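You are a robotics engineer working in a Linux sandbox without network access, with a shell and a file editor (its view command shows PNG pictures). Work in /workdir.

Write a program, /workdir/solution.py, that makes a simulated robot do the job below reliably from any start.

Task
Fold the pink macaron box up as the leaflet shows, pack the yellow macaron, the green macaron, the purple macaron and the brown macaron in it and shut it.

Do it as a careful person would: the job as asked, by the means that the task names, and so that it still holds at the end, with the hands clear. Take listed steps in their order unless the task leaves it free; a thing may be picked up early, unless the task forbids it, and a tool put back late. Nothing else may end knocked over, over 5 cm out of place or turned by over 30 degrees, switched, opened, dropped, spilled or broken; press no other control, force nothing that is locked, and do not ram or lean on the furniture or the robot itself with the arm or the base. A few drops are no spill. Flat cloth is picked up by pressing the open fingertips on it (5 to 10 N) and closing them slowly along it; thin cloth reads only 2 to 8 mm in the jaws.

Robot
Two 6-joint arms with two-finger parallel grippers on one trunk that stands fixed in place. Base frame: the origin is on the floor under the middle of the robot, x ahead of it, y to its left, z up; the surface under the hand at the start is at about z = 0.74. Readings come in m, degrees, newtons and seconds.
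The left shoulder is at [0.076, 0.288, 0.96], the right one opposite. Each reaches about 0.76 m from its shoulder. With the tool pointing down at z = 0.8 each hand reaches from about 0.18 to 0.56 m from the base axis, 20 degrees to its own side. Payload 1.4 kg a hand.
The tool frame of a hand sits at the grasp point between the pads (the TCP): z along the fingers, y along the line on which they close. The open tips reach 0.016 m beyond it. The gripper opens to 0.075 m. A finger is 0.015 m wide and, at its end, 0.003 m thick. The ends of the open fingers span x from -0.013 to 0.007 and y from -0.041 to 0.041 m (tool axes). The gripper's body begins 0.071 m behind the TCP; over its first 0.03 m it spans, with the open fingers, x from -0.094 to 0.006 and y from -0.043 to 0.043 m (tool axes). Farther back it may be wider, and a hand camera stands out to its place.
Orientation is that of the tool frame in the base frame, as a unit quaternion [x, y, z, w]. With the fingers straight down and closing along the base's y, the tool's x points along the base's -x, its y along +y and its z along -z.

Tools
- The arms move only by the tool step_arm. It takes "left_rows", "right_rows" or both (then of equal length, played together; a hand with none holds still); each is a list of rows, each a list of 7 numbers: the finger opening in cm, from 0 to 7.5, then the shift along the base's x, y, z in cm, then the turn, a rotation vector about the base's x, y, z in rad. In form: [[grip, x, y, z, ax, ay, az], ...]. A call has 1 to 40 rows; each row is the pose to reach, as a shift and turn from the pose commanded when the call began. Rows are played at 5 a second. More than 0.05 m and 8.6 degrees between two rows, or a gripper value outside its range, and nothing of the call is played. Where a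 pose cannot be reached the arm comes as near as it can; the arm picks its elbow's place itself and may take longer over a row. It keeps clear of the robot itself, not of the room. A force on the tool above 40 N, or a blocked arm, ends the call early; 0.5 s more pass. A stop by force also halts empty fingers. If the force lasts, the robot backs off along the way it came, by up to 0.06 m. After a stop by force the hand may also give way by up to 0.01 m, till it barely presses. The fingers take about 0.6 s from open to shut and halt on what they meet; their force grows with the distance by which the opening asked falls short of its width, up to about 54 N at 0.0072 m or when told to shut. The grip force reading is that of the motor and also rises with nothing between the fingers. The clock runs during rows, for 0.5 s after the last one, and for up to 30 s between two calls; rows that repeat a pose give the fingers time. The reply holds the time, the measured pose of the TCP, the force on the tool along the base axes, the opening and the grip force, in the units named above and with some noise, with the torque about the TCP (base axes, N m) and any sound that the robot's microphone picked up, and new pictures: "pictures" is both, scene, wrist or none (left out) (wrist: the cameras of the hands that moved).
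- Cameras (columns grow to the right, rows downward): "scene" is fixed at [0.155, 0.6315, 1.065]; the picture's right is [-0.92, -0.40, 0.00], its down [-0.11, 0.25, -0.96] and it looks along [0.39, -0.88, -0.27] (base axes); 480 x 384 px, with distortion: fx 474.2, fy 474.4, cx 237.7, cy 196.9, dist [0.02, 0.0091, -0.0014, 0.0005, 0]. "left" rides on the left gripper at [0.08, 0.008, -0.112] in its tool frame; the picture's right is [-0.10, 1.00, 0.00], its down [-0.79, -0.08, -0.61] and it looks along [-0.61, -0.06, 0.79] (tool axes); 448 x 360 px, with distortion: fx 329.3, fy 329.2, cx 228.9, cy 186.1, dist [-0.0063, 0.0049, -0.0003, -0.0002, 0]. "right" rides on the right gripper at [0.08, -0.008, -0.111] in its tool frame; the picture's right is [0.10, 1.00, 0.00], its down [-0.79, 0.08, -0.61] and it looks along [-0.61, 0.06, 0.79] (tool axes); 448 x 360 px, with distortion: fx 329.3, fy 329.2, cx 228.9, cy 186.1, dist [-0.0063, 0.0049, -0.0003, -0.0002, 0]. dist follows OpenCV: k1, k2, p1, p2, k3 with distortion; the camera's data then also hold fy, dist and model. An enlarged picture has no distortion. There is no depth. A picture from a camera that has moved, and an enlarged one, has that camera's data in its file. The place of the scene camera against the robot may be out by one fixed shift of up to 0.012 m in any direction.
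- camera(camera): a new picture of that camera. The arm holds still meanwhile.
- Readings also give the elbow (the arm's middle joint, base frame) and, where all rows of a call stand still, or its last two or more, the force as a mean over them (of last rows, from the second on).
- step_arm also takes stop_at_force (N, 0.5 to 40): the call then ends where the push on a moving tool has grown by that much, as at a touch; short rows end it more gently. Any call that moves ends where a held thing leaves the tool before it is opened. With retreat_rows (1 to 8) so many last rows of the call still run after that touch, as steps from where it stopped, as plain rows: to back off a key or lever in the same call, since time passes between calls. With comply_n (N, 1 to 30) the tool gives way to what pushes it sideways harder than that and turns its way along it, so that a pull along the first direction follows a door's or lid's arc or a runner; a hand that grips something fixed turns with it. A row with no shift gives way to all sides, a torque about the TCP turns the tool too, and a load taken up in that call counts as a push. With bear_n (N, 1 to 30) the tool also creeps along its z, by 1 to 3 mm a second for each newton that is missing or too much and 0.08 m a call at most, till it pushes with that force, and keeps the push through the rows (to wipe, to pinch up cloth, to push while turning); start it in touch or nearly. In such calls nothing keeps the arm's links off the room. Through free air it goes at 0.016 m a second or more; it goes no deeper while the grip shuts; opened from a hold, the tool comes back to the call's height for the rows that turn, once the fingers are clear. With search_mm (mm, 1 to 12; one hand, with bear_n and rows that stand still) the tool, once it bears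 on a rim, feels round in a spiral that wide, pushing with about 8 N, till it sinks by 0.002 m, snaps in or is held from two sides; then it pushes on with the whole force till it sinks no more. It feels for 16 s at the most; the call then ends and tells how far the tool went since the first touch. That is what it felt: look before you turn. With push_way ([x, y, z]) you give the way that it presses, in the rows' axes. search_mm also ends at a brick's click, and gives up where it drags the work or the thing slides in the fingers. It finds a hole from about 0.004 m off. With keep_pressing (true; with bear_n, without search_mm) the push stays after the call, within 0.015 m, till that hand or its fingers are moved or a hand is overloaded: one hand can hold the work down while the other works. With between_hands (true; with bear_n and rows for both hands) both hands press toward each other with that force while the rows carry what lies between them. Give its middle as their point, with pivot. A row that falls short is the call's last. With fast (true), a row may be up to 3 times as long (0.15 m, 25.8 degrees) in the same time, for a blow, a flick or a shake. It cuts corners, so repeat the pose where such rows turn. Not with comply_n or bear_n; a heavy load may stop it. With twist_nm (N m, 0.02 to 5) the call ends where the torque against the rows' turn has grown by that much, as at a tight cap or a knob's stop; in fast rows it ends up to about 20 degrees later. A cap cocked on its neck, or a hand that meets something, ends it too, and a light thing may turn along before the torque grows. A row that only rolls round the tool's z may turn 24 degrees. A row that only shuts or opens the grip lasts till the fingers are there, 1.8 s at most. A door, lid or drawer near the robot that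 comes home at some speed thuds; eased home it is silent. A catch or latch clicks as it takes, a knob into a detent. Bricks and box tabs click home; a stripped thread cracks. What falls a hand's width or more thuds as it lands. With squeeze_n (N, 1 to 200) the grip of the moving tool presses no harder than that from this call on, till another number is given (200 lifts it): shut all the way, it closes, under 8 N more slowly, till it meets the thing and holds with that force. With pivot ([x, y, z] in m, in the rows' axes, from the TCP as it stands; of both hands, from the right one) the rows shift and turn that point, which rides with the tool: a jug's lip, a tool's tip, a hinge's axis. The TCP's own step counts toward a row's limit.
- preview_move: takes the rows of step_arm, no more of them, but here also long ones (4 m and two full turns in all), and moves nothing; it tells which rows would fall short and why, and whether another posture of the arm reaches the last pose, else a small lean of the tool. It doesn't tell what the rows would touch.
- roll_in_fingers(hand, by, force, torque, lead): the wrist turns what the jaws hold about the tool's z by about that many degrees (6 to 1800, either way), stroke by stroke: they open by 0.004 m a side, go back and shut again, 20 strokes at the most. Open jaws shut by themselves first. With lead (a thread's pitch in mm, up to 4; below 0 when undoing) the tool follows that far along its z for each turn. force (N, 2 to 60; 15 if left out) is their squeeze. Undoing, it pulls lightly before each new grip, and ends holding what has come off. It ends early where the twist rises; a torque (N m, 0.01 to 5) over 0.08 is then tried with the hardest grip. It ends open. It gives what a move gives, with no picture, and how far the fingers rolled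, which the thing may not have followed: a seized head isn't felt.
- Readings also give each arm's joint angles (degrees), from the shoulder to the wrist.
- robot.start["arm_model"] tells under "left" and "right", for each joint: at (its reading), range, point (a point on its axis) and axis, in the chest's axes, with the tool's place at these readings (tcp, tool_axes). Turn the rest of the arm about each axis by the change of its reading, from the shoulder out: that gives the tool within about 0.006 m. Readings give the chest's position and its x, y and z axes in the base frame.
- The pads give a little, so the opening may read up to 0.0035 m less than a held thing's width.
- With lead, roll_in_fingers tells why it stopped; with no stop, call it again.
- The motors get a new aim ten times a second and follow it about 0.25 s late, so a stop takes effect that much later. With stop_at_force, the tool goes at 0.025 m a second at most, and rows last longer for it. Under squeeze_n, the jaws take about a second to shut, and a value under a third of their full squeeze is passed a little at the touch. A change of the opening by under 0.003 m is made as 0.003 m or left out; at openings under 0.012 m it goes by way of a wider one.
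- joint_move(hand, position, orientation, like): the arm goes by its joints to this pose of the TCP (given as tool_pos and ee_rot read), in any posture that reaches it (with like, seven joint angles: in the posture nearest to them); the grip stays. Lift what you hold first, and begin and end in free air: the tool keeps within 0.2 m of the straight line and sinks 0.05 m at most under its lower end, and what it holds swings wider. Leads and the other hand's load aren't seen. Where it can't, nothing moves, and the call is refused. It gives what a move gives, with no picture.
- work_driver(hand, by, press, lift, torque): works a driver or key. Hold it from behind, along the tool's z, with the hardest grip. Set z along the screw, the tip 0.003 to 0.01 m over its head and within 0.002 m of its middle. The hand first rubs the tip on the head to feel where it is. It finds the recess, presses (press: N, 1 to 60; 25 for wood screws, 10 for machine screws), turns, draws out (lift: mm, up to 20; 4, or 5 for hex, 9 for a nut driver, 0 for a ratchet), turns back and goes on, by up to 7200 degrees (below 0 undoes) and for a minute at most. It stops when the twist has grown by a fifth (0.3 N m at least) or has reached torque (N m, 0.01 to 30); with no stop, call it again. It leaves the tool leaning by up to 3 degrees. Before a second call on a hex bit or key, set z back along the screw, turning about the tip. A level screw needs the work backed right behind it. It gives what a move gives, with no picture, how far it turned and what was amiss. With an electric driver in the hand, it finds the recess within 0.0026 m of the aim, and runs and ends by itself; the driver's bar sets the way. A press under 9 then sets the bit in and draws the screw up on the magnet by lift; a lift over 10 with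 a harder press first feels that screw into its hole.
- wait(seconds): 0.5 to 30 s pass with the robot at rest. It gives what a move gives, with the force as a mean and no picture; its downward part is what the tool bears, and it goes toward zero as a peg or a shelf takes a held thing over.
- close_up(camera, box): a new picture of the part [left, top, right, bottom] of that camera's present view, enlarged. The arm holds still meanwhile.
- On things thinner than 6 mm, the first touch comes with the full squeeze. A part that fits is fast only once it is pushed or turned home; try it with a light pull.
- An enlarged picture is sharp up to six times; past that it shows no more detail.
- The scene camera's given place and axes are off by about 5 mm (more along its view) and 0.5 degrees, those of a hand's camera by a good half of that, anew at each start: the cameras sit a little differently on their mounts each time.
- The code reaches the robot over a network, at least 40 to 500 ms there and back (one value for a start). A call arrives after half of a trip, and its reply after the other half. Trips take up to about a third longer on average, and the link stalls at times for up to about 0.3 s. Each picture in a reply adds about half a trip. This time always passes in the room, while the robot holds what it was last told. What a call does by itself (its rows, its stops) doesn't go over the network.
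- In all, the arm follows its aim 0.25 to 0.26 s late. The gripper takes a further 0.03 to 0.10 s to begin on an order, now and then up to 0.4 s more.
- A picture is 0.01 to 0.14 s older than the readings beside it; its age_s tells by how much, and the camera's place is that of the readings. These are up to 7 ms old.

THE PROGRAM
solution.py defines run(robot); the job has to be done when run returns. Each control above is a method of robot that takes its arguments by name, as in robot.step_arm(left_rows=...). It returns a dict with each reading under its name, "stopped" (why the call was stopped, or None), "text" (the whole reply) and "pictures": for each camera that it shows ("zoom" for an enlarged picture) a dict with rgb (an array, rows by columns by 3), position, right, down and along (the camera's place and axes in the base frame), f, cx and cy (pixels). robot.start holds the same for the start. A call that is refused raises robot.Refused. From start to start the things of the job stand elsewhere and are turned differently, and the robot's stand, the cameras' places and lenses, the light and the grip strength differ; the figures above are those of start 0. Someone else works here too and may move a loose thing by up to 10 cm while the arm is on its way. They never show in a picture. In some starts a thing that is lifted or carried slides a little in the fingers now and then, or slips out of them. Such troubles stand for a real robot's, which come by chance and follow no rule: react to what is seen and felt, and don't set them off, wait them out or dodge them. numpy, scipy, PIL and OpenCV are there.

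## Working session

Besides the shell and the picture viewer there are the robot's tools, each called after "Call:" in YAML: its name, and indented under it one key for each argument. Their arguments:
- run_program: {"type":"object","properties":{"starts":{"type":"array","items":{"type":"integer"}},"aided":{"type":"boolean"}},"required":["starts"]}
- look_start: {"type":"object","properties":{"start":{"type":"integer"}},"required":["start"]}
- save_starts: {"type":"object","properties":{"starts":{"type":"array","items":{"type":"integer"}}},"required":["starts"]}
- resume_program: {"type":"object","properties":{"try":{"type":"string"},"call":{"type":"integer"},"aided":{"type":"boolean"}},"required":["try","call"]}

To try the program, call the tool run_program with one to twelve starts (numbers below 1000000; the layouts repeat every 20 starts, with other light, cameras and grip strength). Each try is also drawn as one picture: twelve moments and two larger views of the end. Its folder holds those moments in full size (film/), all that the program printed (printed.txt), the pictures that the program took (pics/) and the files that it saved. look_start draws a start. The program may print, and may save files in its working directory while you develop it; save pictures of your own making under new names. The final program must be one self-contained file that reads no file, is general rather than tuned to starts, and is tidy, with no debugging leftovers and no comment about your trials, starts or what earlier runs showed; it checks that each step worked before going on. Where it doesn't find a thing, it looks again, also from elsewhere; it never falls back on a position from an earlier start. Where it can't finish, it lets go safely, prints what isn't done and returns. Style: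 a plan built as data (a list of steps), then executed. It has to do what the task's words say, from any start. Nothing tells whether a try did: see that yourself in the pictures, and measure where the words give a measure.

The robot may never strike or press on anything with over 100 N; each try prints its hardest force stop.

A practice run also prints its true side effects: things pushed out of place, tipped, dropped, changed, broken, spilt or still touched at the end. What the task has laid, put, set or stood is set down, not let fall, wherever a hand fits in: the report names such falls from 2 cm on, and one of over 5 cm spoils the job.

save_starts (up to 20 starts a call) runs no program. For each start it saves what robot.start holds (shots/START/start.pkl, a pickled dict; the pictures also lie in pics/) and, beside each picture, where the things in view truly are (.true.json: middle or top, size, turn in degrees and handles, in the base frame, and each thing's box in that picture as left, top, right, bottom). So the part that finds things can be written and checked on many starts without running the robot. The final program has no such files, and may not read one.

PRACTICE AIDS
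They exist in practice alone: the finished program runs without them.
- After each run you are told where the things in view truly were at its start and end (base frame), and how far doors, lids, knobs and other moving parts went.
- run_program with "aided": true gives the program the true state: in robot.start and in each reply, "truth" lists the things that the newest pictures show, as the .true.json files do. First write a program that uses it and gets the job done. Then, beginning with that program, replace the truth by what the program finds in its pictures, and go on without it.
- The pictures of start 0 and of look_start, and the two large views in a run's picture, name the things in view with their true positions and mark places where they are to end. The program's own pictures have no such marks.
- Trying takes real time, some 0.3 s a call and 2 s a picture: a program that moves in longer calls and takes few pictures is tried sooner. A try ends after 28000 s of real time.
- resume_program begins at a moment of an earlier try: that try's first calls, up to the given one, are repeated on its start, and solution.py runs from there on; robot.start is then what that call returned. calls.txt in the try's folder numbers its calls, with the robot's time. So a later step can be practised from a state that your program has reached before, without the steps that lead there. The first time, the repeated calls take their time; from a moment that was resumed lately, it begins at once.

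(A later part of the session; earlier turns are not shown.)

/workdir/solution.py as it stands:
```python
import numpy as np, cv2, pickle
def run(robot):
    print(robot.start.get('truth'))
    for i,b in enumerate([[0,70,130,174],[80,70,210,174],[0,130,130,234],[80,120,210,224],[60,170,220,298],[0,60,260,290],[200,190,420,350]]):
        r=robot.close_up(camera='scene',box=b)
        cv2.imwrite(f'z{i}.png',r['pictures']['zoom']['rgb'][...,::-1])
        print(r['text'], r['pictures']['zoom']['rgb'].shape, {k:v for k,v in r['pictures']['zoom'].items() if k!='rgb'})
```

```bash
cd /workdir/runs/002_start2; ls . *; python3 -c "
import cv2,numpy as np
z=[cv2.imread(f'z{i}.png') for i in range(7)]
g=np.vstack([np.hstack(z[0:2]),np.hstack(z[2:4]),np.hstack([z[4],z[6]])])
cv2.imwrite('/tmp/l.png',cv2.resize(g,None,fx=1.5,fy=1.5,interpolation=cv2.INTER_CUBIC))"; head -c 5000 printed.txt
```

```text
calls.txt
film.png
printed.txt
solution.py
z0.png
z1.png
z2.png
z3.png
z4.png
z5.png
z6.png

.:
calls.txt
film
film.png
pics
printed.txt
solution.py
z0.png
z1.png
z2.png
z3.png
z4.png
z5.png
z6.png

film:
00_0s.png
01_0s.png
02_0s.png
03_0s.png
04_0s.png
05_0s.png
06_2s.png
07_2s.png
08_2s.png
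09_2s.png
10_2s.png
11_2s.png

pics:
000_left.json
000_left.png
000_right.json
000_right.png
000_scene.json
000_scene.png
001_zoom.json
001_zoom.png
002_zoom.json
002_zoom.png
003_zoom.json
003_zoom.png
004_zoom.json
004_zoom.png
005_zoom.json
005_zoom.png
006_zoom.json
006_zoom.png
007_zoom.json
007_zoom.png
[{'name': 'pink macaron box', 'centre': [0.332, -0.008, 0.741], 'size': [0.143, 0.153, 0.003], 'yaw': -173.0, 'tilt': 0, 'foot_top_z': [0.74, 0.743]}, {'name': 'macaron', 'centre': [0.535, 0.101, 0.757], 'size': [0.046, 0.046, 0.023], 'yaw': 91.0, 'tilt': 0, 'foot_top_z': [0.746, 0.769]}, {'name': 'pink macaron box inside', 'top': [0.332, -0.009, 0.743], 'size': [0.116, 0.116], 'yaw': -173.0}, {'name': 'macaron', 'centre': [0.537, 0.021, 0.757], 'size': [0.046, 0.046, 0.023], 'yaw': 131.0, 'tilt': 0, 'foot_top_z': [0.746, 0.769]}, {'name': 'macaron', 'centre': [0.538, -0.059, 0.757], 'size': [0.046, 0.046, 0.023], 'yaw': 171.0, 'tilt': 0, 'foot_top_z': [0.746, 0.769]}, {'name': 'macaron', 'centre': [0.54, -0.139, 0.757], 'size': [0.046, 0.046, 0.023], 'yaw': -149.0, 'tilt': 0, 'foot_top_z': [0.746, 0.769]}, {'name': 'pink macaron box back wall', 'centre': [0.343, -0.108, 0.741], 'moves': 'turns', 'axis': [-0.99, -0.12, 0.0], 'pivot': [0.341, -0.084, 0.741], 'now': -0.0, 'shut_open': [90.0, 0.0]}, {'name': 'pink macaron box right back ear', 'centre': [0.249, -0.118, 0.741], 'handles': [[0.255, -0.138, 0.741]], 'moves': 'turns', 'axis': [-0.99, -0.12, 0.0], 'pivot': [0.245, -0.092, 0.741], 'now': 0.0, 'shut_open': [90.0, 0.0]}, {'name': 'pink macaron box lid', 'centre': [0.355, -0.203, 0.741], 'moves': 'turns', 'axis': [-0.99, -0.12, 0.0], 'pivot': [0.346, -0.132, 0.741], 'now': 0.0, 'shut_open': [90.0, 0.0]}, {'name': 'pink macaron box right lid wing', 'centre': [0.27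, -0.216, 0.741], 'handles': [[0.258, -0.228, 0.741]], 'moves': 'turns', 'axis': [-0.12, 0.99, 0.0], 'pivot': [0.288, -0.211, 0.741], 'now': 0.0, 'shut_open': [90.0, 0.0]}, {'name': 'pink macaron box right side', 'centre': [0.237, -0.019, 0.741], 'moves': 'turns', 'axis': [-0.12, 0.99, 0.0], 'pivot': [0.261, -0.016, 0.741], 'now': -0.0, 'shut_open': [90.0, 0.0]}, {'name': 'pink macaron box left back ear', 'centre': [0.438, -0.096, 0.741], 'handles': [[0.431, -0.118, 0.741]], 'moves': 'turns', 'axis': [-0.99, -0.12, 0.0], 'pivot': [0.436, -0.069, 0.741], 'now': 0.0, 'shut_open': [90.0, 0.0]}, {'name': 'pink macaron box left lid wing', 'centre': [0.44, -0.196, 0.741], 'handles': [[0.455, -0.205, 0.741]], 'moves': 'turns', 'axis': [0.12, -0.99, 0.0], 'pivot': [0.421, -0.195, 0.741], 'now': 0.0, 'shut_open': [90.0, 0.0]}, {'name': 'pink macaron box right front ear', 'centre': [0.225, 0.083, 0.741], 'handles': [[0.227, 0.106, 0.741]], 'moves': 'turns', 'axis': [0.99, 0.12, 0.0], 'pivot': [0.228, 0.054, 0.741], 'now': -0.0, 'shut_open': [90.0, 0.0]}, {'name': 'pink macaron box left side', 'centre': [0.427, 0.003, 0.741], 'moves': 'turns', 'axis': [0.12, -0.99, 0.0], 'pivot': [0.403, 0.0, 0.741], 'now': -0.0, 'shut_open': [90.0, 0.0]}, {'name': 'pink macaron box front wall', 'centre': [0.32, 0.092, 0.741], 'moves': 'turns', 'axis': [0.99, 0.12, 0.0], 'pivot': [0.323, 0.068, 0.741], 'now': -0.0, 'shut_open': [90.0, 0.0]}]
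3.70 times; it has an f, cx and cy of its own (384, 480, 3) {'position': array([0.1275, 0.6295, 1.1574]), 'right': array([-0.897 , -0.4421,  0.    ]), 'down': array([-0.1809,  0.3671, -0.9124]), 'along': array([ 0.4033, -0.8184, -0.4092]), 'f': 1745.7, 'cx': 876.5, 'cy': 467.7, 'age_s': 0.027}
3.70 times; it has an f, cx and cy of its own (384, 480, 3) {'position': array([0.1275, 0.6295, 1.1574]), 'right': array([-0.897 , -0.4421,  0.    ]), 'down': array([-0.1809,  0.3671, -0.9124]), 'along': array([ 0.4033, -0.8184, -0.4092]), 'f': 1743.8, 'cx': 582.1, 'cy': 468.1, 'age_s': 0.028}
3.70 times; it has an f, cx and cy of its own (384, 480, 3) {'position': array([0.1275, 0.6295, 1.1574]), 'right': array([-0.897 , -0.4421,  0.    ]), 'down': array([-0.1809,  0.3671, -0.9124]), 'along': array([ 0.4033, -0.8184, -0.4092]), 'f': 1744.3, 'cx': 876.5, 'cy': 246.6, 'age_s': 0.049}
3.70 times; it has an f, cx and cy of its own (384, 480, 3) {'position': array([0.1275, 0.6295, 1.1574]), 'right': array([-0.897 , -0.4421,  0.    ]), 'down': array([-0.1809,  0.3671, -0.9124]), 'along': array([ 0.4033, -0.8184, -0.4092]), 'f': 1743.0, 'cx': 582.1, 'cy': 283.6, 'age_s': 0.03}
3.00 times; it has an f, cx and cy of its own (384, 480, 3) {'position': array([0.1275, 0.6295, 1.1574]), 'right': array([-0.897 , -0.4421,  0.    ]), 'down': array([-0.1809,  0.3671, -0.9124]), 'along': array([ 0.4033, -0.8184, -0.4092]), 'f': 1415.5, 'cx': 532.6, 'cy': 80.6, 'age_s': 0.045}
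1.67 times; it has an f, cx and cy of its own (384, 480, 3) {'position': array([0.1275, 0.6295, 1.1574]), 'right': array([-0.897 , -0.4421,  0.    ]), 'down': array([-0.1809,  0.3671, -0.9124]), 'along': array([ 0.4033, -0.8184, -0.4092]), 'f': 789.0, 'cx': 410.1, 'cy': 228.1, 'age_s': 0.022}
2.19 times; it has an f, cx and cy of its own (384, 480, 3) {'position': array([0.1275, 0.6295, 1.1574]), 'right': array([-0.897 , -0.4421,  0.    ]), 'down': array([-0.1809,  0.3671, -0.9124]), 'along': array([ 0.4033, -0.8184, -0.4092]), 'f': 1032.1, 'cx': 82.4, 'cy': 32.1, 'age_s': 0.023}
```

View /tmp/l.png

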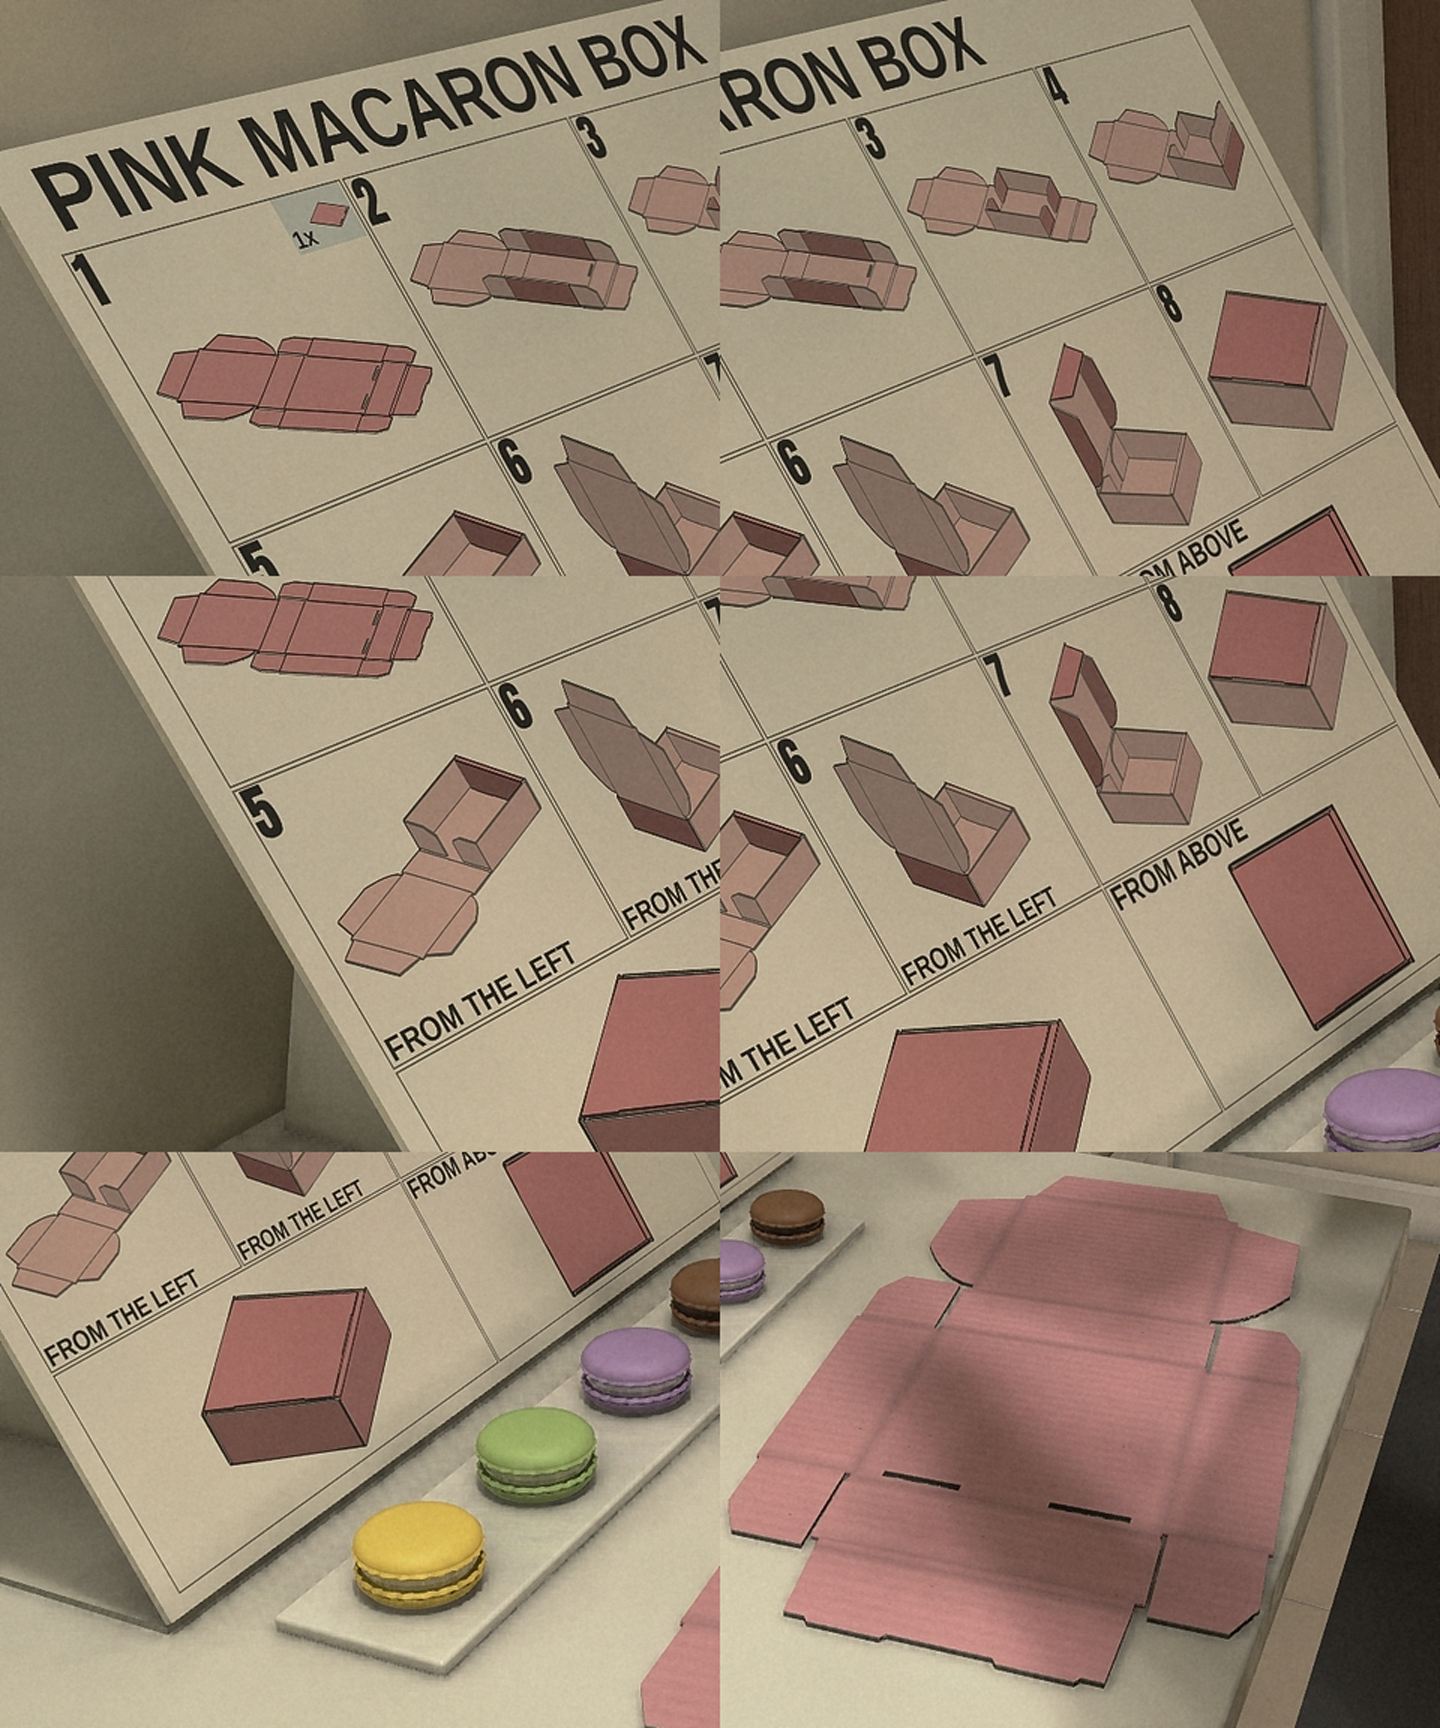

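```bash
cd /workdir; cat > /tmp/a.py <<'E'
import pickle,json,numpy as np,cv2,collections
acc=collections.defaultdict(list)
other=collections.defaultdict(list)
for s in range(20):
    T={}
    for c in ('scene','left','right'):
        for t in json.load(open(f'shots/{s}/pics/000_{c}.true.json'))['things']:
            T[t['name']]=t
    b=T['pink macaron box']; c=np.array(b['centre'][:2]); a=np.radians(b['yaw']+180)
    P=[np.array(T[k]['centre'][:2]) for k in ('pink macaron box lid','pink macaron box front wall') if k in T]
    if len(P)==2:
        d=P[1]-P[0]; a=np.arctan2(d[1],d[0])-np.pi/2
    R=np.array([[np.cos(a),np.sin(a)],[-np.sin(a),np.cos(a)]])
    for k,t in T.items():
        if 'pivot' in t:
            acc[k[17:]].append(np.r_[R@(np.array(t['centre'][:2])-c),R@(np.array(t['pivot'][:2])-c),R@(np.array(t.get('handles',[t['centre']])[0][:2])-c),t['shut_open']])
        else: other[k].append((s,t.get('centre'),t['size']))
np.set_printoptions(precision=1,suppress=True,linewidth=150)
for k,v in acc.items(): print(k.ljust(18),len(v),np.mean(v,0)[:6]*1000,np.mean(v,0)[6:])
for k,v in other.items(): print(k,v[0])
d=pickle.load(open('shots/0/start.pkl','rb'))
for s in range(20):
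    d=pickle.load(open(f'shots/{s}/start.pkl','rb'))
    print(s,d['left_joint angles'],d['right_joint angles'],d['chest position'],d['pictures']['left']['f'],d['pictures']['right']['f'],d['pictures']['left']['cx'])
ims=[pickle.load(open(f'shots/{s}/start.pkl','rb'))['pictures'][c]['rgb'] for s in (1,3,8,11,14,16) for c in('left','right')]
cv2.imwrite('/tmp/g.png',np.vstack([np.hstack(ims[i*4:i*4+4]) for i in range(3)])[...,::-1])
E
python3 /tmp/a.py
```

```text
back wall          20 [  -0.2 -100.8   -0.1  -76.7   -0.2 -100.8] [90.  0.]
wall top           17 [  0.2 128.    0.4 124.6   0.2 128. ] [90.  0.]
inner wall         17 [  0.3 155.    0.1 131.4   0.2 170.7] [90.  0.]
front wall         20 [  0.1 100.7   0.   76.5   0.1 100.7] [90.  0.]
left front ear     13 [ 95.7 102.3  96.5  72.9  86.1 125.1] [90.  0.]
right back ear     11 [ -95.6 -100.   -96.5  -73.2  -91.6 -120.6] [90.  0.]
lid                14 [  -0.1 -196.5   -0.  -124.7   -0.1 -196.5] [90.  0.]
right lid wing     8 [ -85.6 -199.2  -67.2 -196.4  -99.2 -210.4] [90.  0.]
left back ear      16 [  95.5 -100.2   96.2  -73.3   85.9 -120.9] [90.  0.]
right front ear    16 [-95.5 102.4 -96.3  73.4 -91.2 125.2] [90.  0.]
left lid wing      9 [  85.2 -199.6   67.  -196.4   98.8 -210.5] [90.  0.]
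left side          13 [95.6 -0.2 71.5 -0.2 95.6 -0.2] [90.  0.]
right side         12 [-95.8   0.  -71.7  -0.1 -95.8   0. ] [90.  0.]
lid flap           3 [   0.5 -287.3    0.7 -267.8    0.6 -299.4] [90.  0.]
pink macaron box (0, [0.342, -0.054, 0.741], [0.143, 0.153, 0.003])
macaron (0, [0.545, -0.15, 0.757], [0.046, 0.046, 0.023])
pink macaron box inside (0, None, [0.116, 0.116])
beaded ring (7, [0.28, 0.295, 0.745], [0.05, 0.05, 0.01])
ribbed ring (7, [0.375, 0.295, 0.747], [0.048, 0.048, 0.015])
long plate (11, [0.491, -0.003, 0.743], [0.32, 0.07, 0.006])
roller handle (15, [0.47, 0.395, 0.767], [0.028, 0.028, 0.054])
0 [35.6, 23.9, 0.0, 81.8, 73.7, 90.4, 35.1] [21.5, 21.4, 0.0, 85.4, 72.7, 89.6, 21.0] [-0.0001, -0.0002, 0.9598] 329.3 329.3 228.9
1 [36.1, 24.8, 0.0, 80.6, 74.2, 90.1, 35.6] [13.0, 9.1, 0.0, 90.5, 80.0, 89.5, 12.5] [0.0, 0.0001, 0.9597] 329.3 329.3 228.9
2 [41.0, 10.8, 0.0, 86.2, 82.6, 90.4, 40.3] [30.4, 14.9, 0.0, 94.2, 71.3, 89.7, 29.8] [-0.0001, -0.0001, 0.9601] 329.3 329.3 228.9
3 [14.3, 11.1, 0.0, 98.7, 69.6, 90.3, 13.9] [43.0, 14.9, 0.0, 86.7, 77.8, 90.5, 42.4] [-0.0, 0.0, 0.96] 329.3 329.3 228.9
4 [17.1, 14.9, 0.0, 94.1, 70.6, 89.5, 16.6] [32.9, 19.0, 0.0, 82.6, 78.1, 89.7, 32.3] [-0.0, -0.0001, 0.9599] 329.3 329.3 228.9
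5 [40.7, 10.0, 0.0, 89.5, 80.0, 89.5, 40.2] [32.7, 18.8, 0.0, 88.9, 72.6, 89.5, 32.3] [0.0001, -0.0002, 0.9601] 329.3 329.3 228.9
6 [34.0, 21.0, 0.0, 85.9, 72.6, 89.6, 33.4] [26.3, 7.6, 0.0, 92.5, 79.5, 89.8, 25.7] [-0.0, -0.0001, 0.9599] 329.3 329.3 228.9
7 [31.4, 16.5, 0.0, 84.1, 79.0, 89.5, 31.0] [-37.3, 4.0, 0.0, 97.0, 79.1, 90.5, -36.8] [0.0, -0.0001, 0.96] 329.3 329.3 228.9
8 [31.2, 16.0, 0.0, 86.6, 77.0, 89.6, 30.7] [-30.2, 4.3, 0.0, 99.7, 76.0, 90.4, -29.8] [-0.0, 0.0002, 0.9602] 329.3 329.3 228.9
9 [32.5, 18.5, 0.0, 89.3, 71.7, 89.7, 32.0] [27.9, 10.2, 0.0, 91.2, 78.1, 89.7, 27.3] [0.0, 0.0, 0.9599] 329.3 329.3 228.9
10 [31.5, 16.6, 0.0, 91.8, 71.1, 90.1, 30.9] [31.5, 16.7, 0.0, 91.7, 71.1, 89.6, 31.0] [-0.0, 0.0001, 0.96] 329.3 329.3 228.9
11 [31.7, 16.9, 0.0, 91.4, 71.1, 89.6, 31.0] [19.0, 17.6, 0.0, 90.6, 71.4, 89.7, 18.5] [0.0, -0.0002, 0.9601] 329.3 329.3 228.9
12 [30.4, 14.9, 0.0, 94.1, 70.6, 89.4, 29.9] [32.2, 18.0, 0.0, 90.0, 71.6, 89.6, 31.7] [-0.0002, -0.0001, 0.9603] 329.3 329.3 228.9
13 [24.2, 4.0, 0.0, 95.1, 80.5, 89.8, 23.7] [44.7, 18.4, 0.0, 89.5, 71.7, 90.2, 44.1] [0.0, 0.0, 0.9599] 329.3 329.3 228.9
14 [30.4, 14.9, 0.0, 94.1, 70.6, 89.6, 29.8] [-34.7, 4.3, 0.0, 99.0, 77.2, 90.4, -34.2] [0.0001, -0.0001, 0.9601] 329.3 329.3 228.9
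15 [13.5, 10.0, 0.0, 100.1, 69.5, 90.4, 13.0] [-29.0, 25.5, 0.0, 79.5, 74.5, 90.4, -28.5] [0.0, -0.0, 0.9598] 329.3 329.3 228.9
16 [14.2, 10.6, 0.0, 90.9, 78.2, 90.4, 13.7] [-21.4, 5.7, 0.0, 99.5, 75.4, 90.3, -21.0] [-0.0001, -0.0, 0.9599] 329.3 329.3 228.9
17 [43.4, 15.6, 0.0, 85.9, 78.1, 89.7, 42.9] [29.6, 13.2, 0.0, 87.7, 78.8, 89.6, 29.1] [-0.0, 0.0001, 0.9598] 329.3 329.3 228.9
18 [27.2, 9.2, 0.0, 90.8, 79.7, 89.7, 26.7] [-29.2, 24.8, 0.0, 81.0, 73.7, 90.4, -28.7] [0.0001, -0.0, 0.96] 329.3 329.3 228.9
19 [16.0, 13.3, 0.0, 96.0, 70.1, 90.2, 15.4] [32.1, 17.7, 0.0, 90.4, 71.4, 89.4, 31.5] [0.0001, -0.0, 0.96] 329.3 329.3 228.9
```

View /tmp/g.png

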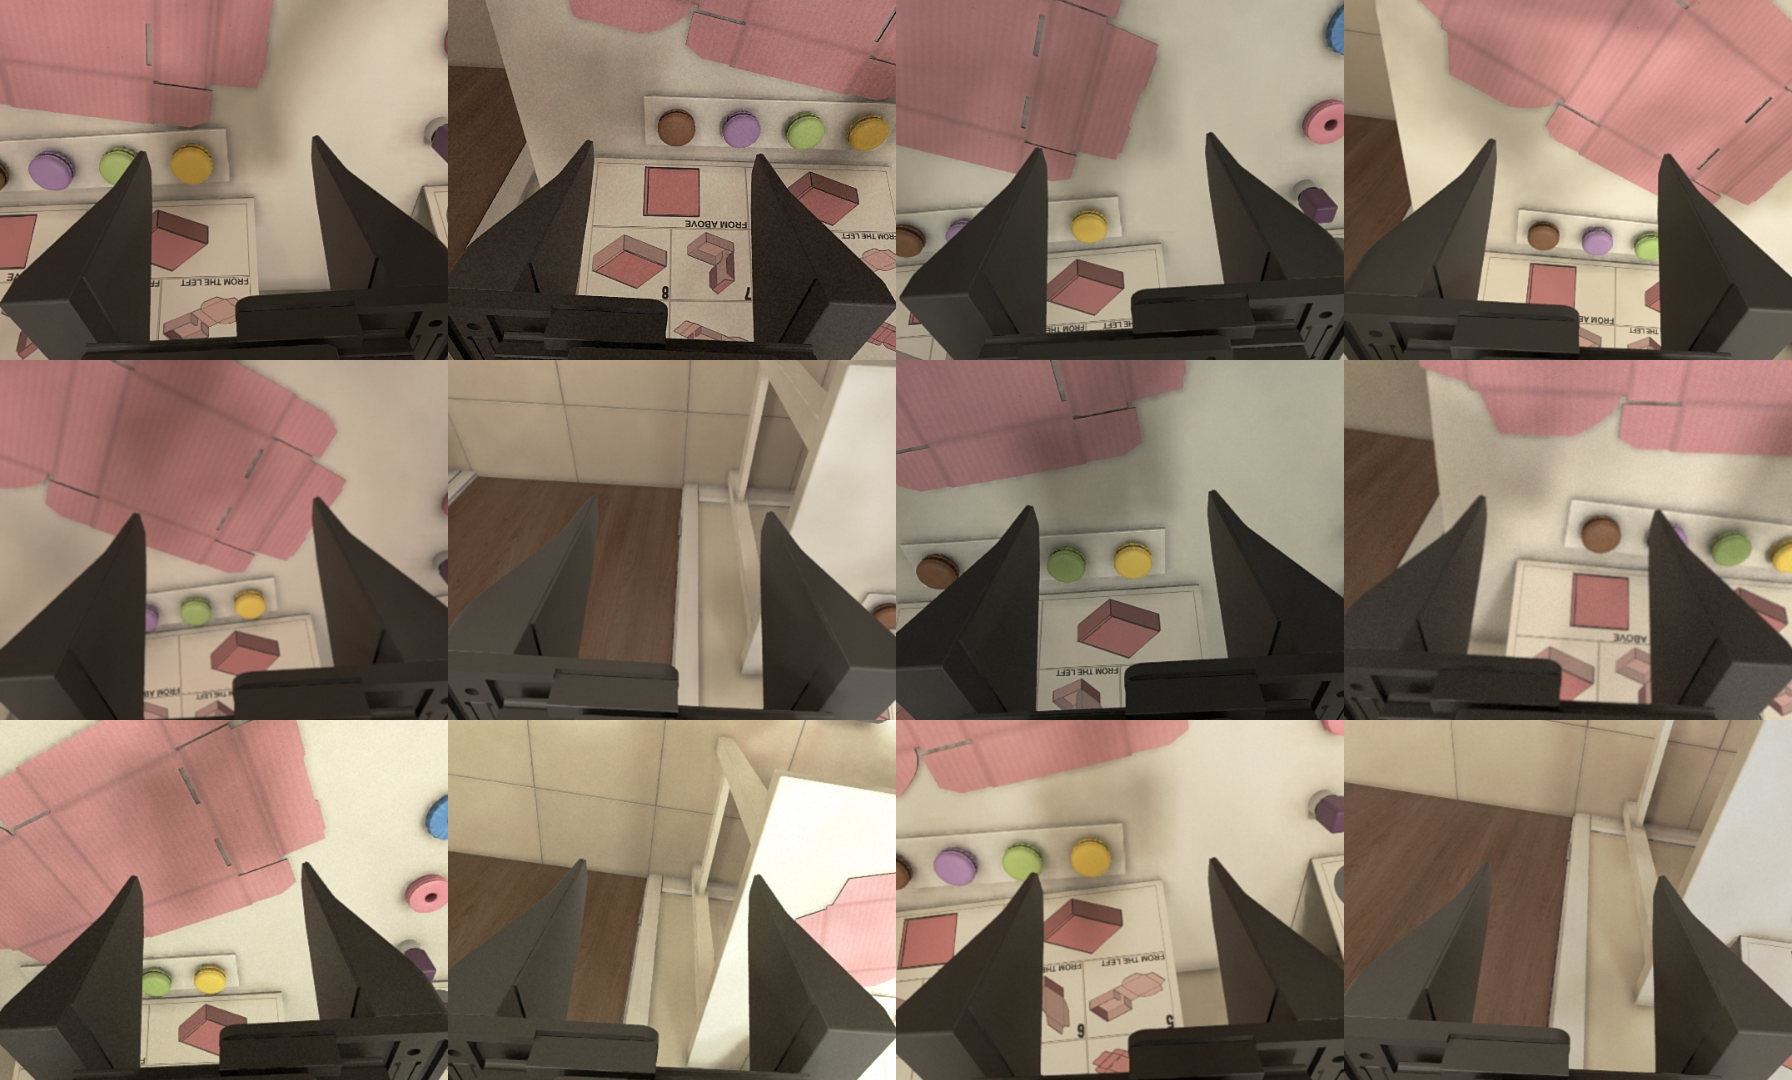

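```bash
mkdir -p /workdir/dev; cd /workdir/dev; cat > lib0.py <<'E'
import numpy as np, cv2, pickle
from scipy.spatial.transform import Rotation as Rot, Slerp
np.set_printoptions(precision=4,suppress=True,linewidth=170)
DOWN=np.diag([-1.,1.,-1.])
def rv(v): return Rot.from_rotvec(v).as_matrix()
def Rx(d): return rv([np.radians(d),0,0])
def Ry(d): return rv([0,np.radians(d),0])
def Rz(d): return rv([0,0,np.radians(d)])
def logR(R): return Rot.from_matrix(R).as_rotvec()
class Bot:
    def __init__(s,robot):
        s.robot=robot; s.r=robot.start; s.log=[]; s.n=0
        s.cp={};s.cR={};s.g={}
        for h in('left','right'):
            s.cp[h],s.cR[h]=s.pose(h); s.g[h]=s.r[h+'_grip_width']*100
        s.truth={}
        s.note(s.r)
    def note(s,r):
        for t in r.get('truth') or []: s.truth[t['name'].replace('pink macaron box','').strip() or 'box']=t
    def pose(s,h):
        return np.array(s.r[h+'_tool_pos']),Rot.from_quat(s.r[h+'_ee_rot']).as_matrix()
    def call(s,name,**kw):
        r=getattr(s.robot,name)(**kw); s.n+=1
        if 'left_tool_pos' in r: s.r=r
        s.note(r)
        return r
    def rows(s,h,pts,step,ang):
        out=[];p,R,g=s.cp[h],s.cR[h],s.g[h]
        for q,Q,gg in pts:
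            q=np.array(q,float); w=logR(Q@R.T); gg=g if gg is None else gg
            n=max(1,int(np.ceil(max(np.linalg.norm(q-p)/step,np.degrees(np.linalg.norm(w))/ang)-1e-6)))
            for i in range(1,n+1): out.append((p+(q-p)*i/n,rv(w*i/n)@R,gg))
            p,R,g=q,Q,gg
        return out
    def go(s,step=0.03,ang=8,hold=0,**kw):
        paths={h:s.rows(h,kw.pop(h),step,ang) for h in('left','right') if h in kw}
        n=max(len(v) for v in paths.values())+hold
        for h in paths: paths[h]+= [paths[h][-1]]*(n-len(paths[h]))
        for i in range(0,n,40):
            a={h+'_rows':[[float(g),*((p-s.cp[h])*100).tolist(),*logR(R@s.cR[h].T).tolist()] for p,R,g in v[i:i+40]] for h,v in paths.items()}
            r=s.call('step_arm',**a,**kw)
            for h,v in paths.items():
                s.cp[h],s.cR[h],s.g[h]=v[i:i+40][-1]
                if r['stopped']: s.cp[h],s.cR[h]=s.pose(h)
            if r['stopped']: break
        return r
    def say(s,h,tag=''):
        p,R=s.pose(h)
        print(s.n,tag,h[0],'p',p,'err',np.round((p-s.cp[h])*1000,1),np.round(np.degrees(logR(R@s.cR[h].T)),1),'F',s.r[h+'_force'],'w',s.r[h+'_grip_width'],s.r['stopped'] or '')
    def snap(s,cam,tag=''):
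        r=s.call('camera',camera=cam)
        s.log.append(dict(tag=tag,cam=cam,pic=r['pictures'][cam],read={k:v for k,v in s.r.items() if k not in('pictures','text')},truth=dict(s.truth)))
        return r['pictures'][cam]
    def zoom(s,cam,box,tag=''):
        r=s.call('close_up',camera=cam,box=[int(x) for x in box])
        s.log.append(dict(tag=tag,cam='zoom',pic=r['pictures']['zoom'],read={k:v for k,v in s.r.items() if k not in('pictures','text')},truth=dict(s.truth)))
        return r['pictures']['zoom']
    def zoom_at(s,P,size,tag='',cam='scene'):
        c=s.robot.start['pictures']['scene'] if cam=='scene' and 'scene' in s.robot.start.get('pictures',{}) else s.snap(cam)
        d=np.array(P)-c['position']; z=d@c['along']; u=c['cx']+c['f']*(d@c['right'])/z; v=c['cy']+c['f']*(d@c['down'])/z
        H,W=c['rgb'].shape[:2]
        w=min(W,size*c['f']/z); hh=w*H/W
        u=np.clip(u,w/2,W-w/2); v=np.clip(v,hh/2,H-hh/2)
        return s.zoom(cam,[u-w/2,v-hh/2,u+w/2,v+hh/2],tag)
    def angles(s):
        return {k:t['now'] for k,t in s.truth.items() if 'now' in t and abs(t['now'])>0.4}
    def save(s): pickle.dump(s.log,open('log.pkl','wb'))
E
cat > e1.py <<'E'
def run(robot):
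    b=Bot(robot)
    try:
        c=np.array(b.truth['box']['centre'])
        b.go(right=[([0.25,-0.35,1.0],DOWN,None)])
        for p,R in [([0.26,0.0,1.0],DOWN),([0.24,0.05,0.95],Rz(-30)@DOWN),([0.25,-0.08,0.98],Rz(-60)@DOWN),([0.28,0.1,0.9],Rz(-60)@DOWN),([0.30,0.0,0.85],DOWN),([0.30,0.1,0.85],Rz(-90)@DOWN),([0.33,0.1,0.85],Rz(-90)@Ry(-30)@DOWN),([0.33,0.0,0.85],Ry(-30)@DOWN)]:
            r=b.go(left=[(p,R,None)],hold=2); b.say('left'); b.snap('left')
        print(r['text'])
        for a in (-114,-24,21):
            b.go(left=[([0.38,0.2,0.88],Rz(a)@DOWN,7.5)],hold=2); b.say('left'); b.zoom_at([0.38,0.2,0.94],0.24)
            b.go(left=[([0.38,0.2,0.88],Rz(a)@DOWN,0)],hold=4); b.say('left'); b.zoom_at([0.38,0.2,0.94],0.24)
        b.go(left=[([0.33,0.0,0.80],DOWN,0)],hold=2); b.say('left');b.snap('left')
        r=b.go(left=[([0.33,0.0,0.72],DOWN,0)],step=0.004,stop_at_force=5); b.say('left'); print(r['text']); b.snap('left')
        for i in range(5):
            r=b.go(left=[(b.cp['left']-[0,0,0.003],b.cR['left'],0)],hold=2); b.say('left')
        b.go(left=[([0.33,0.0,0.80],DOWN,0)],hold=2); b.say('left')
        b.go(left=[([0.25,0.35,1.0],DOWN,None)])
        for p,R in [([0.26,0.0,1.0],DOWN),([0.26,-0.2,1.0],DOWN),([0.24,-0.1,0.95],Rz(30)@DOWN),([0.25,0.05,0.98],Rz(60)@DOWN),([0.28,-0.2,0.9],Rz(60)@DOWN),([0.30,0.0,0.85],DOWN),([0.30,-0.1,0.85],Rz(90)@DOWN),([0.33,-0.1,0.85],Rz(90)@Ry(-30)@DOWN),([0.33,0.0,0.85],Ry(-30)@DOWN)]:
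            r=b.go(right=[(p,R,None)],hold=2); b.say('right'); b.snap('right')
    finally:
        b.save()
E
cat lib0.py e1.py > ../solution.py
```

```text
(no output)
```

Call:
run_program:
  starts: [2]
  aided: true

```text
start 2: the program ran to its end; ended at 87 s after 58 calls; force stops 0; side effects: none; picture: runs/003_start2/film.png
truly, at the start (base frame, m): pink macaron box middle [0.332, -0.008, 0.741], turned -173.0 degrees; macaron middle [0.535, 0.101, 0.757], turned 91.0 degrees; pink macaron box inside top [0.332, -0.009, 0.743], turned -173.0 degrees; macaron middle [0.537, 0.021, 0.757], turned 131.0 degrees; macaron middle [0.538, -0.059, 0.757], turned 171.0 degrees; macaron middle [0.54, -0.139, 0.757], turned -149.0 degrees; pink macaron box back wall middle [0.343, -0.108, 0.741], turned to -0.0 degrees (shut 90.0, open 0.0); pink macaron box right back ear middle [0.249, -0.118, 0.741], turned to 0.0 degrees (shut 90.0, open 0.0); pink macaron box lid middle [0.355, -0.203, 0.741], turned to 0.0 degrees (shut 90.0, open 0.0); pink macaron box right lid wing middle [0.27, -0.216, 0.741], turned to 0.0 degrees (shut 90.0, open 0.0); pink macaron box right side middle [0.237, -0.019, 0.741], turned to -0.0 degrees (shut 90.0, open 0.0); pink macaron box left back ear middle [0.438, -0.096, 0.741], turned to 0.0 degrees (shut 90.0, open 0.0); pink macaron box left lid wing middle [0.44, -0.196, 0.741], turned to 0.0 degrees (shut 90.0, open 0.0); pink macaron box right front ear middle [0.225, 0.083, 0.741], turned to -0.0 degrees (shut 90.0, open 0.0); pink macaron box left side middle [0.427, 0.003, 0.741], turned to -0.0 degrees (shut 90.0, open 0.0); pink macaron box front wall middle [0.32, 0.092, 0.741], turned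 to -0.0 degrees (shut 90.0, open 0.0)
truly, at the end (base frame, m): pink macaron box middle [0.332, -0.008, 0.741], turned -173.0 degrees; macaron middle [0.535, 0.101, 0.757], turned 91.0 degrees; pink macaron box inside top [0.332, -0.01, 0.743], turned -173.0 degrees; macaron middle [0.537, 0.021, 0.757], turned 131.0 degrees; macaron middle [0.538, -0.059, 0.757], turned 171.0 degrees; macaron middle [0.54, -0.139, 0.757], turned -149.0 degrees; pink macaron box front wall middle [0.32, 0.092, 0.742], turned to 0.0 degrees (shut 90.0, open 0.0); pink macaron box right side middle [0.237, -0.02, 0.742], turned to 0.0 degrees (shut 90.0, open 0.0); pink macaron box left side middle [0.427, 0.003, 0.742], turned to 0.0 degrees (shut 90.0, open 0.0); pink macaron box wall top middle [0.317, 0.119, 0.742], turned to -0.0 degrees (shut 90.0, open 0.0); pink macaron box right front ear middle [0.225, 0.082, 0.742], turned to 0.0 degrees (shut 90.0, open 0.0); pink macaron box back wall middle [0.344, -0.109, 0.741], turned to 0.0 degrees (shut 90.0, open 0.0); pink macaron box left front ear middle [0.415, 0.104, 0.742], turned to 0.0 degrees (shut 90.0, open 0.0); pink macaron box inner wall middle [0.314, 0.146, 0.742], turned to -0.0 degrees (shut 90.0, open 0.0); pink macaron box right back ear middle [0.249, -0.119, 0.742], turned to 0.0 degrees (shut 90.0, open 0.0); pink macaron box left back ear middle [0.438, -0.097, 0.742], turned to 0.0 degrees (shut 90.0, open 0.0)
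truly, parts that move: pink macaron box back wall turns from 90 (shut) to 0 (open) degrees: -0 at the start, -0 to -0 on the way, 0 at the end; pink macaron box right back ear turns from 90 (shut) to 0 (open) degrees: 0 at the start, 0 to 0 on the way, 0 at the end; pink macaron box lid turns from 90 (shut) to 0 (open) degrees: 0 at the start, 0 to 0 on the way, -0 at the end; pink macaron box right lid wing turns from 90 (shut) to 0 (open) degrees: 0 at the start, 0 to 0 on the way, 0 at the end; pink macaron box right side turns from 90 (shut) to 0 (open) degrees: -0 at the start, -0 to -0 on the way, 0 at the end; pink macaron box left back ear turns from 90 (shut) to 0 (open) degrees: 0 at the start, 0 to 0 on the way, 0 at the end; pink macaron box left lid wing turns from 90 (shut) to 0 (open) degrees: 0 at the start, 0 to 0 on the way, 0 at the end; pink macaron box right front ear turns from 90 (shut) to 0 (open) degrees: -0 at the start, -0 to -0 on the way, 0 at the end
as was asked; the commanded pose now lies on the row's line, as far along as the tool got
t: 48.2
left_tool_pos: [0.3259, 0.0294, 0.7611]
left_ee_rot: [-0.058, 0.998, -0.002, -0.003]
left_force: [-3.5, 2.5, 1.4]
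left_moment: [-0.02, -0.04, -0.01]
left_grip_width: 0.0
left_grasp_force: 35.1
left_joint angles: [40.5, 44.1, 0.0, 95.6, 40.3, 89.6, 47.0]
left_elbow: [0.2149, 0.1679, 1.1491]
right_tool_pos: [0.2495, -0.3503, 1.0]
right_ee_rot: [0.003, 1.0, -0.004, 0.002]
right_force: [-0.1, 0.7, 0.0]
right_moment: [0.0, 0.01, -0.03]
right_grip_width: 0.075
right_grasp_force: 0.0
right_joint angles: [-11.9, -7.4, 0.0, 106.9, 80.2, 90.4, -11.5]
right_elbow: [0.046, -0.297, 1.2221]
left joints allow a turn about the tool's z of: [170.0, -70.0]
chest position: [-0.0001, -0.0001, 0.9601]
chest axes: [[1.0, 0.0, 0.0], [0.0, 1.0, 0.0], [0.0, 0.0, 1.0]]
stopped in row 11 (left hand): the force on the tool changed by as much as was asked; the commanded pose now lies on the row's line, as far along as the tool got
34  l p [0.3252 0.03   0.7598] err [-0.7  0.6  1.7] [ 0.1  0.  -0.1] F [-3.5, 3.6, 5.4] w 0.0 
35  l p [0.3249 0.0302 0.7592] err [-1.   0.8  4.1] [ 0.2  0.1 -0.1] F [-2.0, 2.6, 10.9] w 0.0 
36  l p [0.3242 0.0302 0.7587] err [-1.7  0.8  6.6] [ 0.1  0.3 -0. ] F [-1.6, 1.7, 14.5] w 0.0 
37  l p [0.3234 0.0299 0.7581] err [-2.5  0.5  9. ] [-0.   0.6 -0. ] F [-1.0, 1.9, 19.5] w 0.0 
38  l p [0.323  0.0298 0.7575] err [-2.9  0.4 11.4] [-0.   0.7 -0.1] F [0.3, 1.2, 25.4] w 0.0 
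39  l p [ 0.3314 -0.0007  0.7969] err [ 1.4 -0.7 -3.1] [-0.3 -0.5  0.8] F [-1.3, 1.3, -1.1] w 0.0 
41  r p [ 0.2605 -0.0003  1.0002] err [ 0.5 -0.3  0.2] [ 0.1 -0.2  0.2] F [-3.3, -5.1, -2.8] w 0.075 
43  r p [ 0.2583 -0.2008  0.9995] err [-1.7 -0.8 -0.5] [-0.5 -0.1 -0.9] F [3.2, 2.2, 1.5] w 0.075 
45  r p [ 0.237  -0.1006  0.9511] err [-3.  -0.6  1.1] [-0.4  0.  -0.9] F [-2.5, -3.6, -1.9] w 0.075 
47  r p [0.2488 0.0446 0.9777] err [-1.2 -5.4 -2.3] [ 1.4 -0.9 -2.9] F [-3.5, -6.6, -2.5] w 0.075 
49  r p [ 0.2763 -0.2098  0.8969] err [-3.7 -9.8 -3.1] [-0.3 -0.4 -2.5] F [2.6, 2.0, 0.9] w 0.075 
51  r p [ 0.2989 -0.0074  0.8492] err [-1.1 -7.4 -0.8] [ 0.1 -0.6 -1.5] F [-2.8, -4.3, 0.0] w 0.075 
53  r p [ 0.2963 -0.1104  0.8469] err [ -3.7 -10.4  -3.1] [-0.1 -0.2 -2.5] F [2.2, 3.3, -2.4] w 0.075 
55  r p [ 0.3277 -0.1114  0.8462] err [ -2.3 -11.4  -3.8] [-0.2  1.1 -2.6] F [3.0, 1.4, -1.3] w 0.075 
57  r p [ 0.3299 -0.0073  0.8485] err [-0.1 -7.3 -1.5] [ 1.1 -0.4 -1.4] F [-3.1, -4.1, 0.7] w 0.075
```

```bash
cd /workdir/runs/003_start2; head -18 printed.txt | cut -c1-150; grep -E "^[0-9]+ " printed.txt | sed -n 9,17p; python3 -c "
import cv2,numpy as np,pickle
L=pickle.load(open('log.pkl','rb'))
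z=[l['pic']['rgb'] for l in L if l['cam']=='zoom']
cv2.imwrite('/tmp/z.png',np.vstack([np.hstack(z[0::2]),np.hstack(z[1::2])])[...,::-1])
z=[l['pic']['rgb'] for l in L if l['cam']!='zoom']; print(len(z))
z.append(z[0]*0)
cv2.imwrite('/tmp/g.png',cv2.resize(np.vstack([np.hstack(z[i*5:i*5+5]) for i in range(4)])[...,::-1],None,fx=.7,fy=.7,interpolation=cv2.INTER_AREA))
"
```

```text
2  l p [0.2608 0.0014 1.0002] err [0.8 1.4 0.2] [-0.1 -0.5 -0.7] F [-4.1, 5.5, -2.6] w 0.075 
4  l p [0.239  0.0524 0.9493] err [-1.   2.4 -0.7] [0.5 0.1 0.7] F [4.7, -4.1, 1.9] w 0.075 
6  l p [ 0.2497 -0.0537  0.9716] err [-0.3 26.3 -8.4] [-1.6 -1.1  7.9] F [-3.0, 5.2, -2.1] w 0.075 
8  l p [0.2758 0.1316 0.8925] err [-4.2 31.6 -7.5] [0.3 0.1 7.4] F [3.8, -2.6, -0.4] w 0.075 
10  l p [0.2959 0.0318 0.8436] err [-4.1 31.8 -6.4] [0.3 0.1 6.3] F [-3.3, 3.5, 0.7] w 0.075 
12  l p [0.2953 0.1307 0.8412] err [-4.7 30.7 -8.8] [0.4 0.1 7.4] F [3.2, -3.6, -1.9] w 0.075 
14  l p [0.3261 0.1329 0.8412] err [-3.9 32.9 -8.8] [0.7 4.  6.4] F [3.9, -1.3, -0.4] w 0.075 
16  l p [0.3273 0.0273 0.8435] err [-2.7 27.3 -6.5] [-3.9 -0.2  4.9] F [-2.6, 4.4, 0.0] w 0.075 
t: 23.8
left_tool_pos: [0.3273, 0.0273, 0.8435]
left_ee_rot: [-0.05, 0.964, -0.022, 0.26]
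left_force: [-2.6, 4.4, 0.0]
left_mean force: [-1.74, 3.54, 0.22]
left_moment: [-0.04, 0.01, -0.09]
left_grip_width: 0.075
left_grasp_force: 0.0
left_joint angles: [50.2, 18.6, 0.0, 116.8, 23.5, 112.2, 52.0]
left_elbow: [0.1271, 0.22, 1.21]
18  l p [0.3779 0.228  0.8718] err [-2.1 28.  -8.2] [-0.9 -0.1  7.6] F [-1.4, -0.7, 0.8] w 0.075 
20  l p [0.3779 0.2285 0.8716] err [-2.1 28.5 -8.4] [-0.7  0.1  7.4] F [-2.4, -0.2, 0.6] w 0.0 
22  l p [0.3787 0.2288 0.8723] err [-1.3 28.8 -7.7] [-0.8 -0.5  6.1] F [-1.0, 0.8, 0.5] w 0.0745 
24  l p [0.3786 0.2287 0.8723] err [-1.4 28.7 -7.7] [-0.7 -0.6  6.3] F [-1.2, 0.3, -0.3] w 0.0 
26  l p [0.3745 0.2284 0.8715] err [-5.5 28.4 -8.5] [-0.3  0.3  5.9] F [3.4, -2.0, -0.7] w 0.075 
28  l p [0.3751 0.2286 0.8718] err [-4.9 28.6 -8.2] [-0.2  0.2  6.2] F [-2.3, 0.3, -1.4] w 0.0 
30  l p [0.3255 0.0287 0.7942] err [-4.5 28.7 -5.8] [-0.3  0.   6.4] F [-4.3, 4.3, 1.4] w 0.0 
32  l p [0.3259 0.0294 0.7611] err [0. 0. 0.] [0. 0. 0.] F [-3.5, 2.5, 1.4] w 0.0 stopped in row 11 (left hand): the force on the tool changed by as much as was asked; the commanded pose now lies on the row's line, as far along as the tool got
34  l p [0.3252 0.03   0.7598] err [-0.7  0.6  1.7] [ 0.1  0.  -0.1] F [-3.5, 3.6, 5.4] w 0.0 
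19
```

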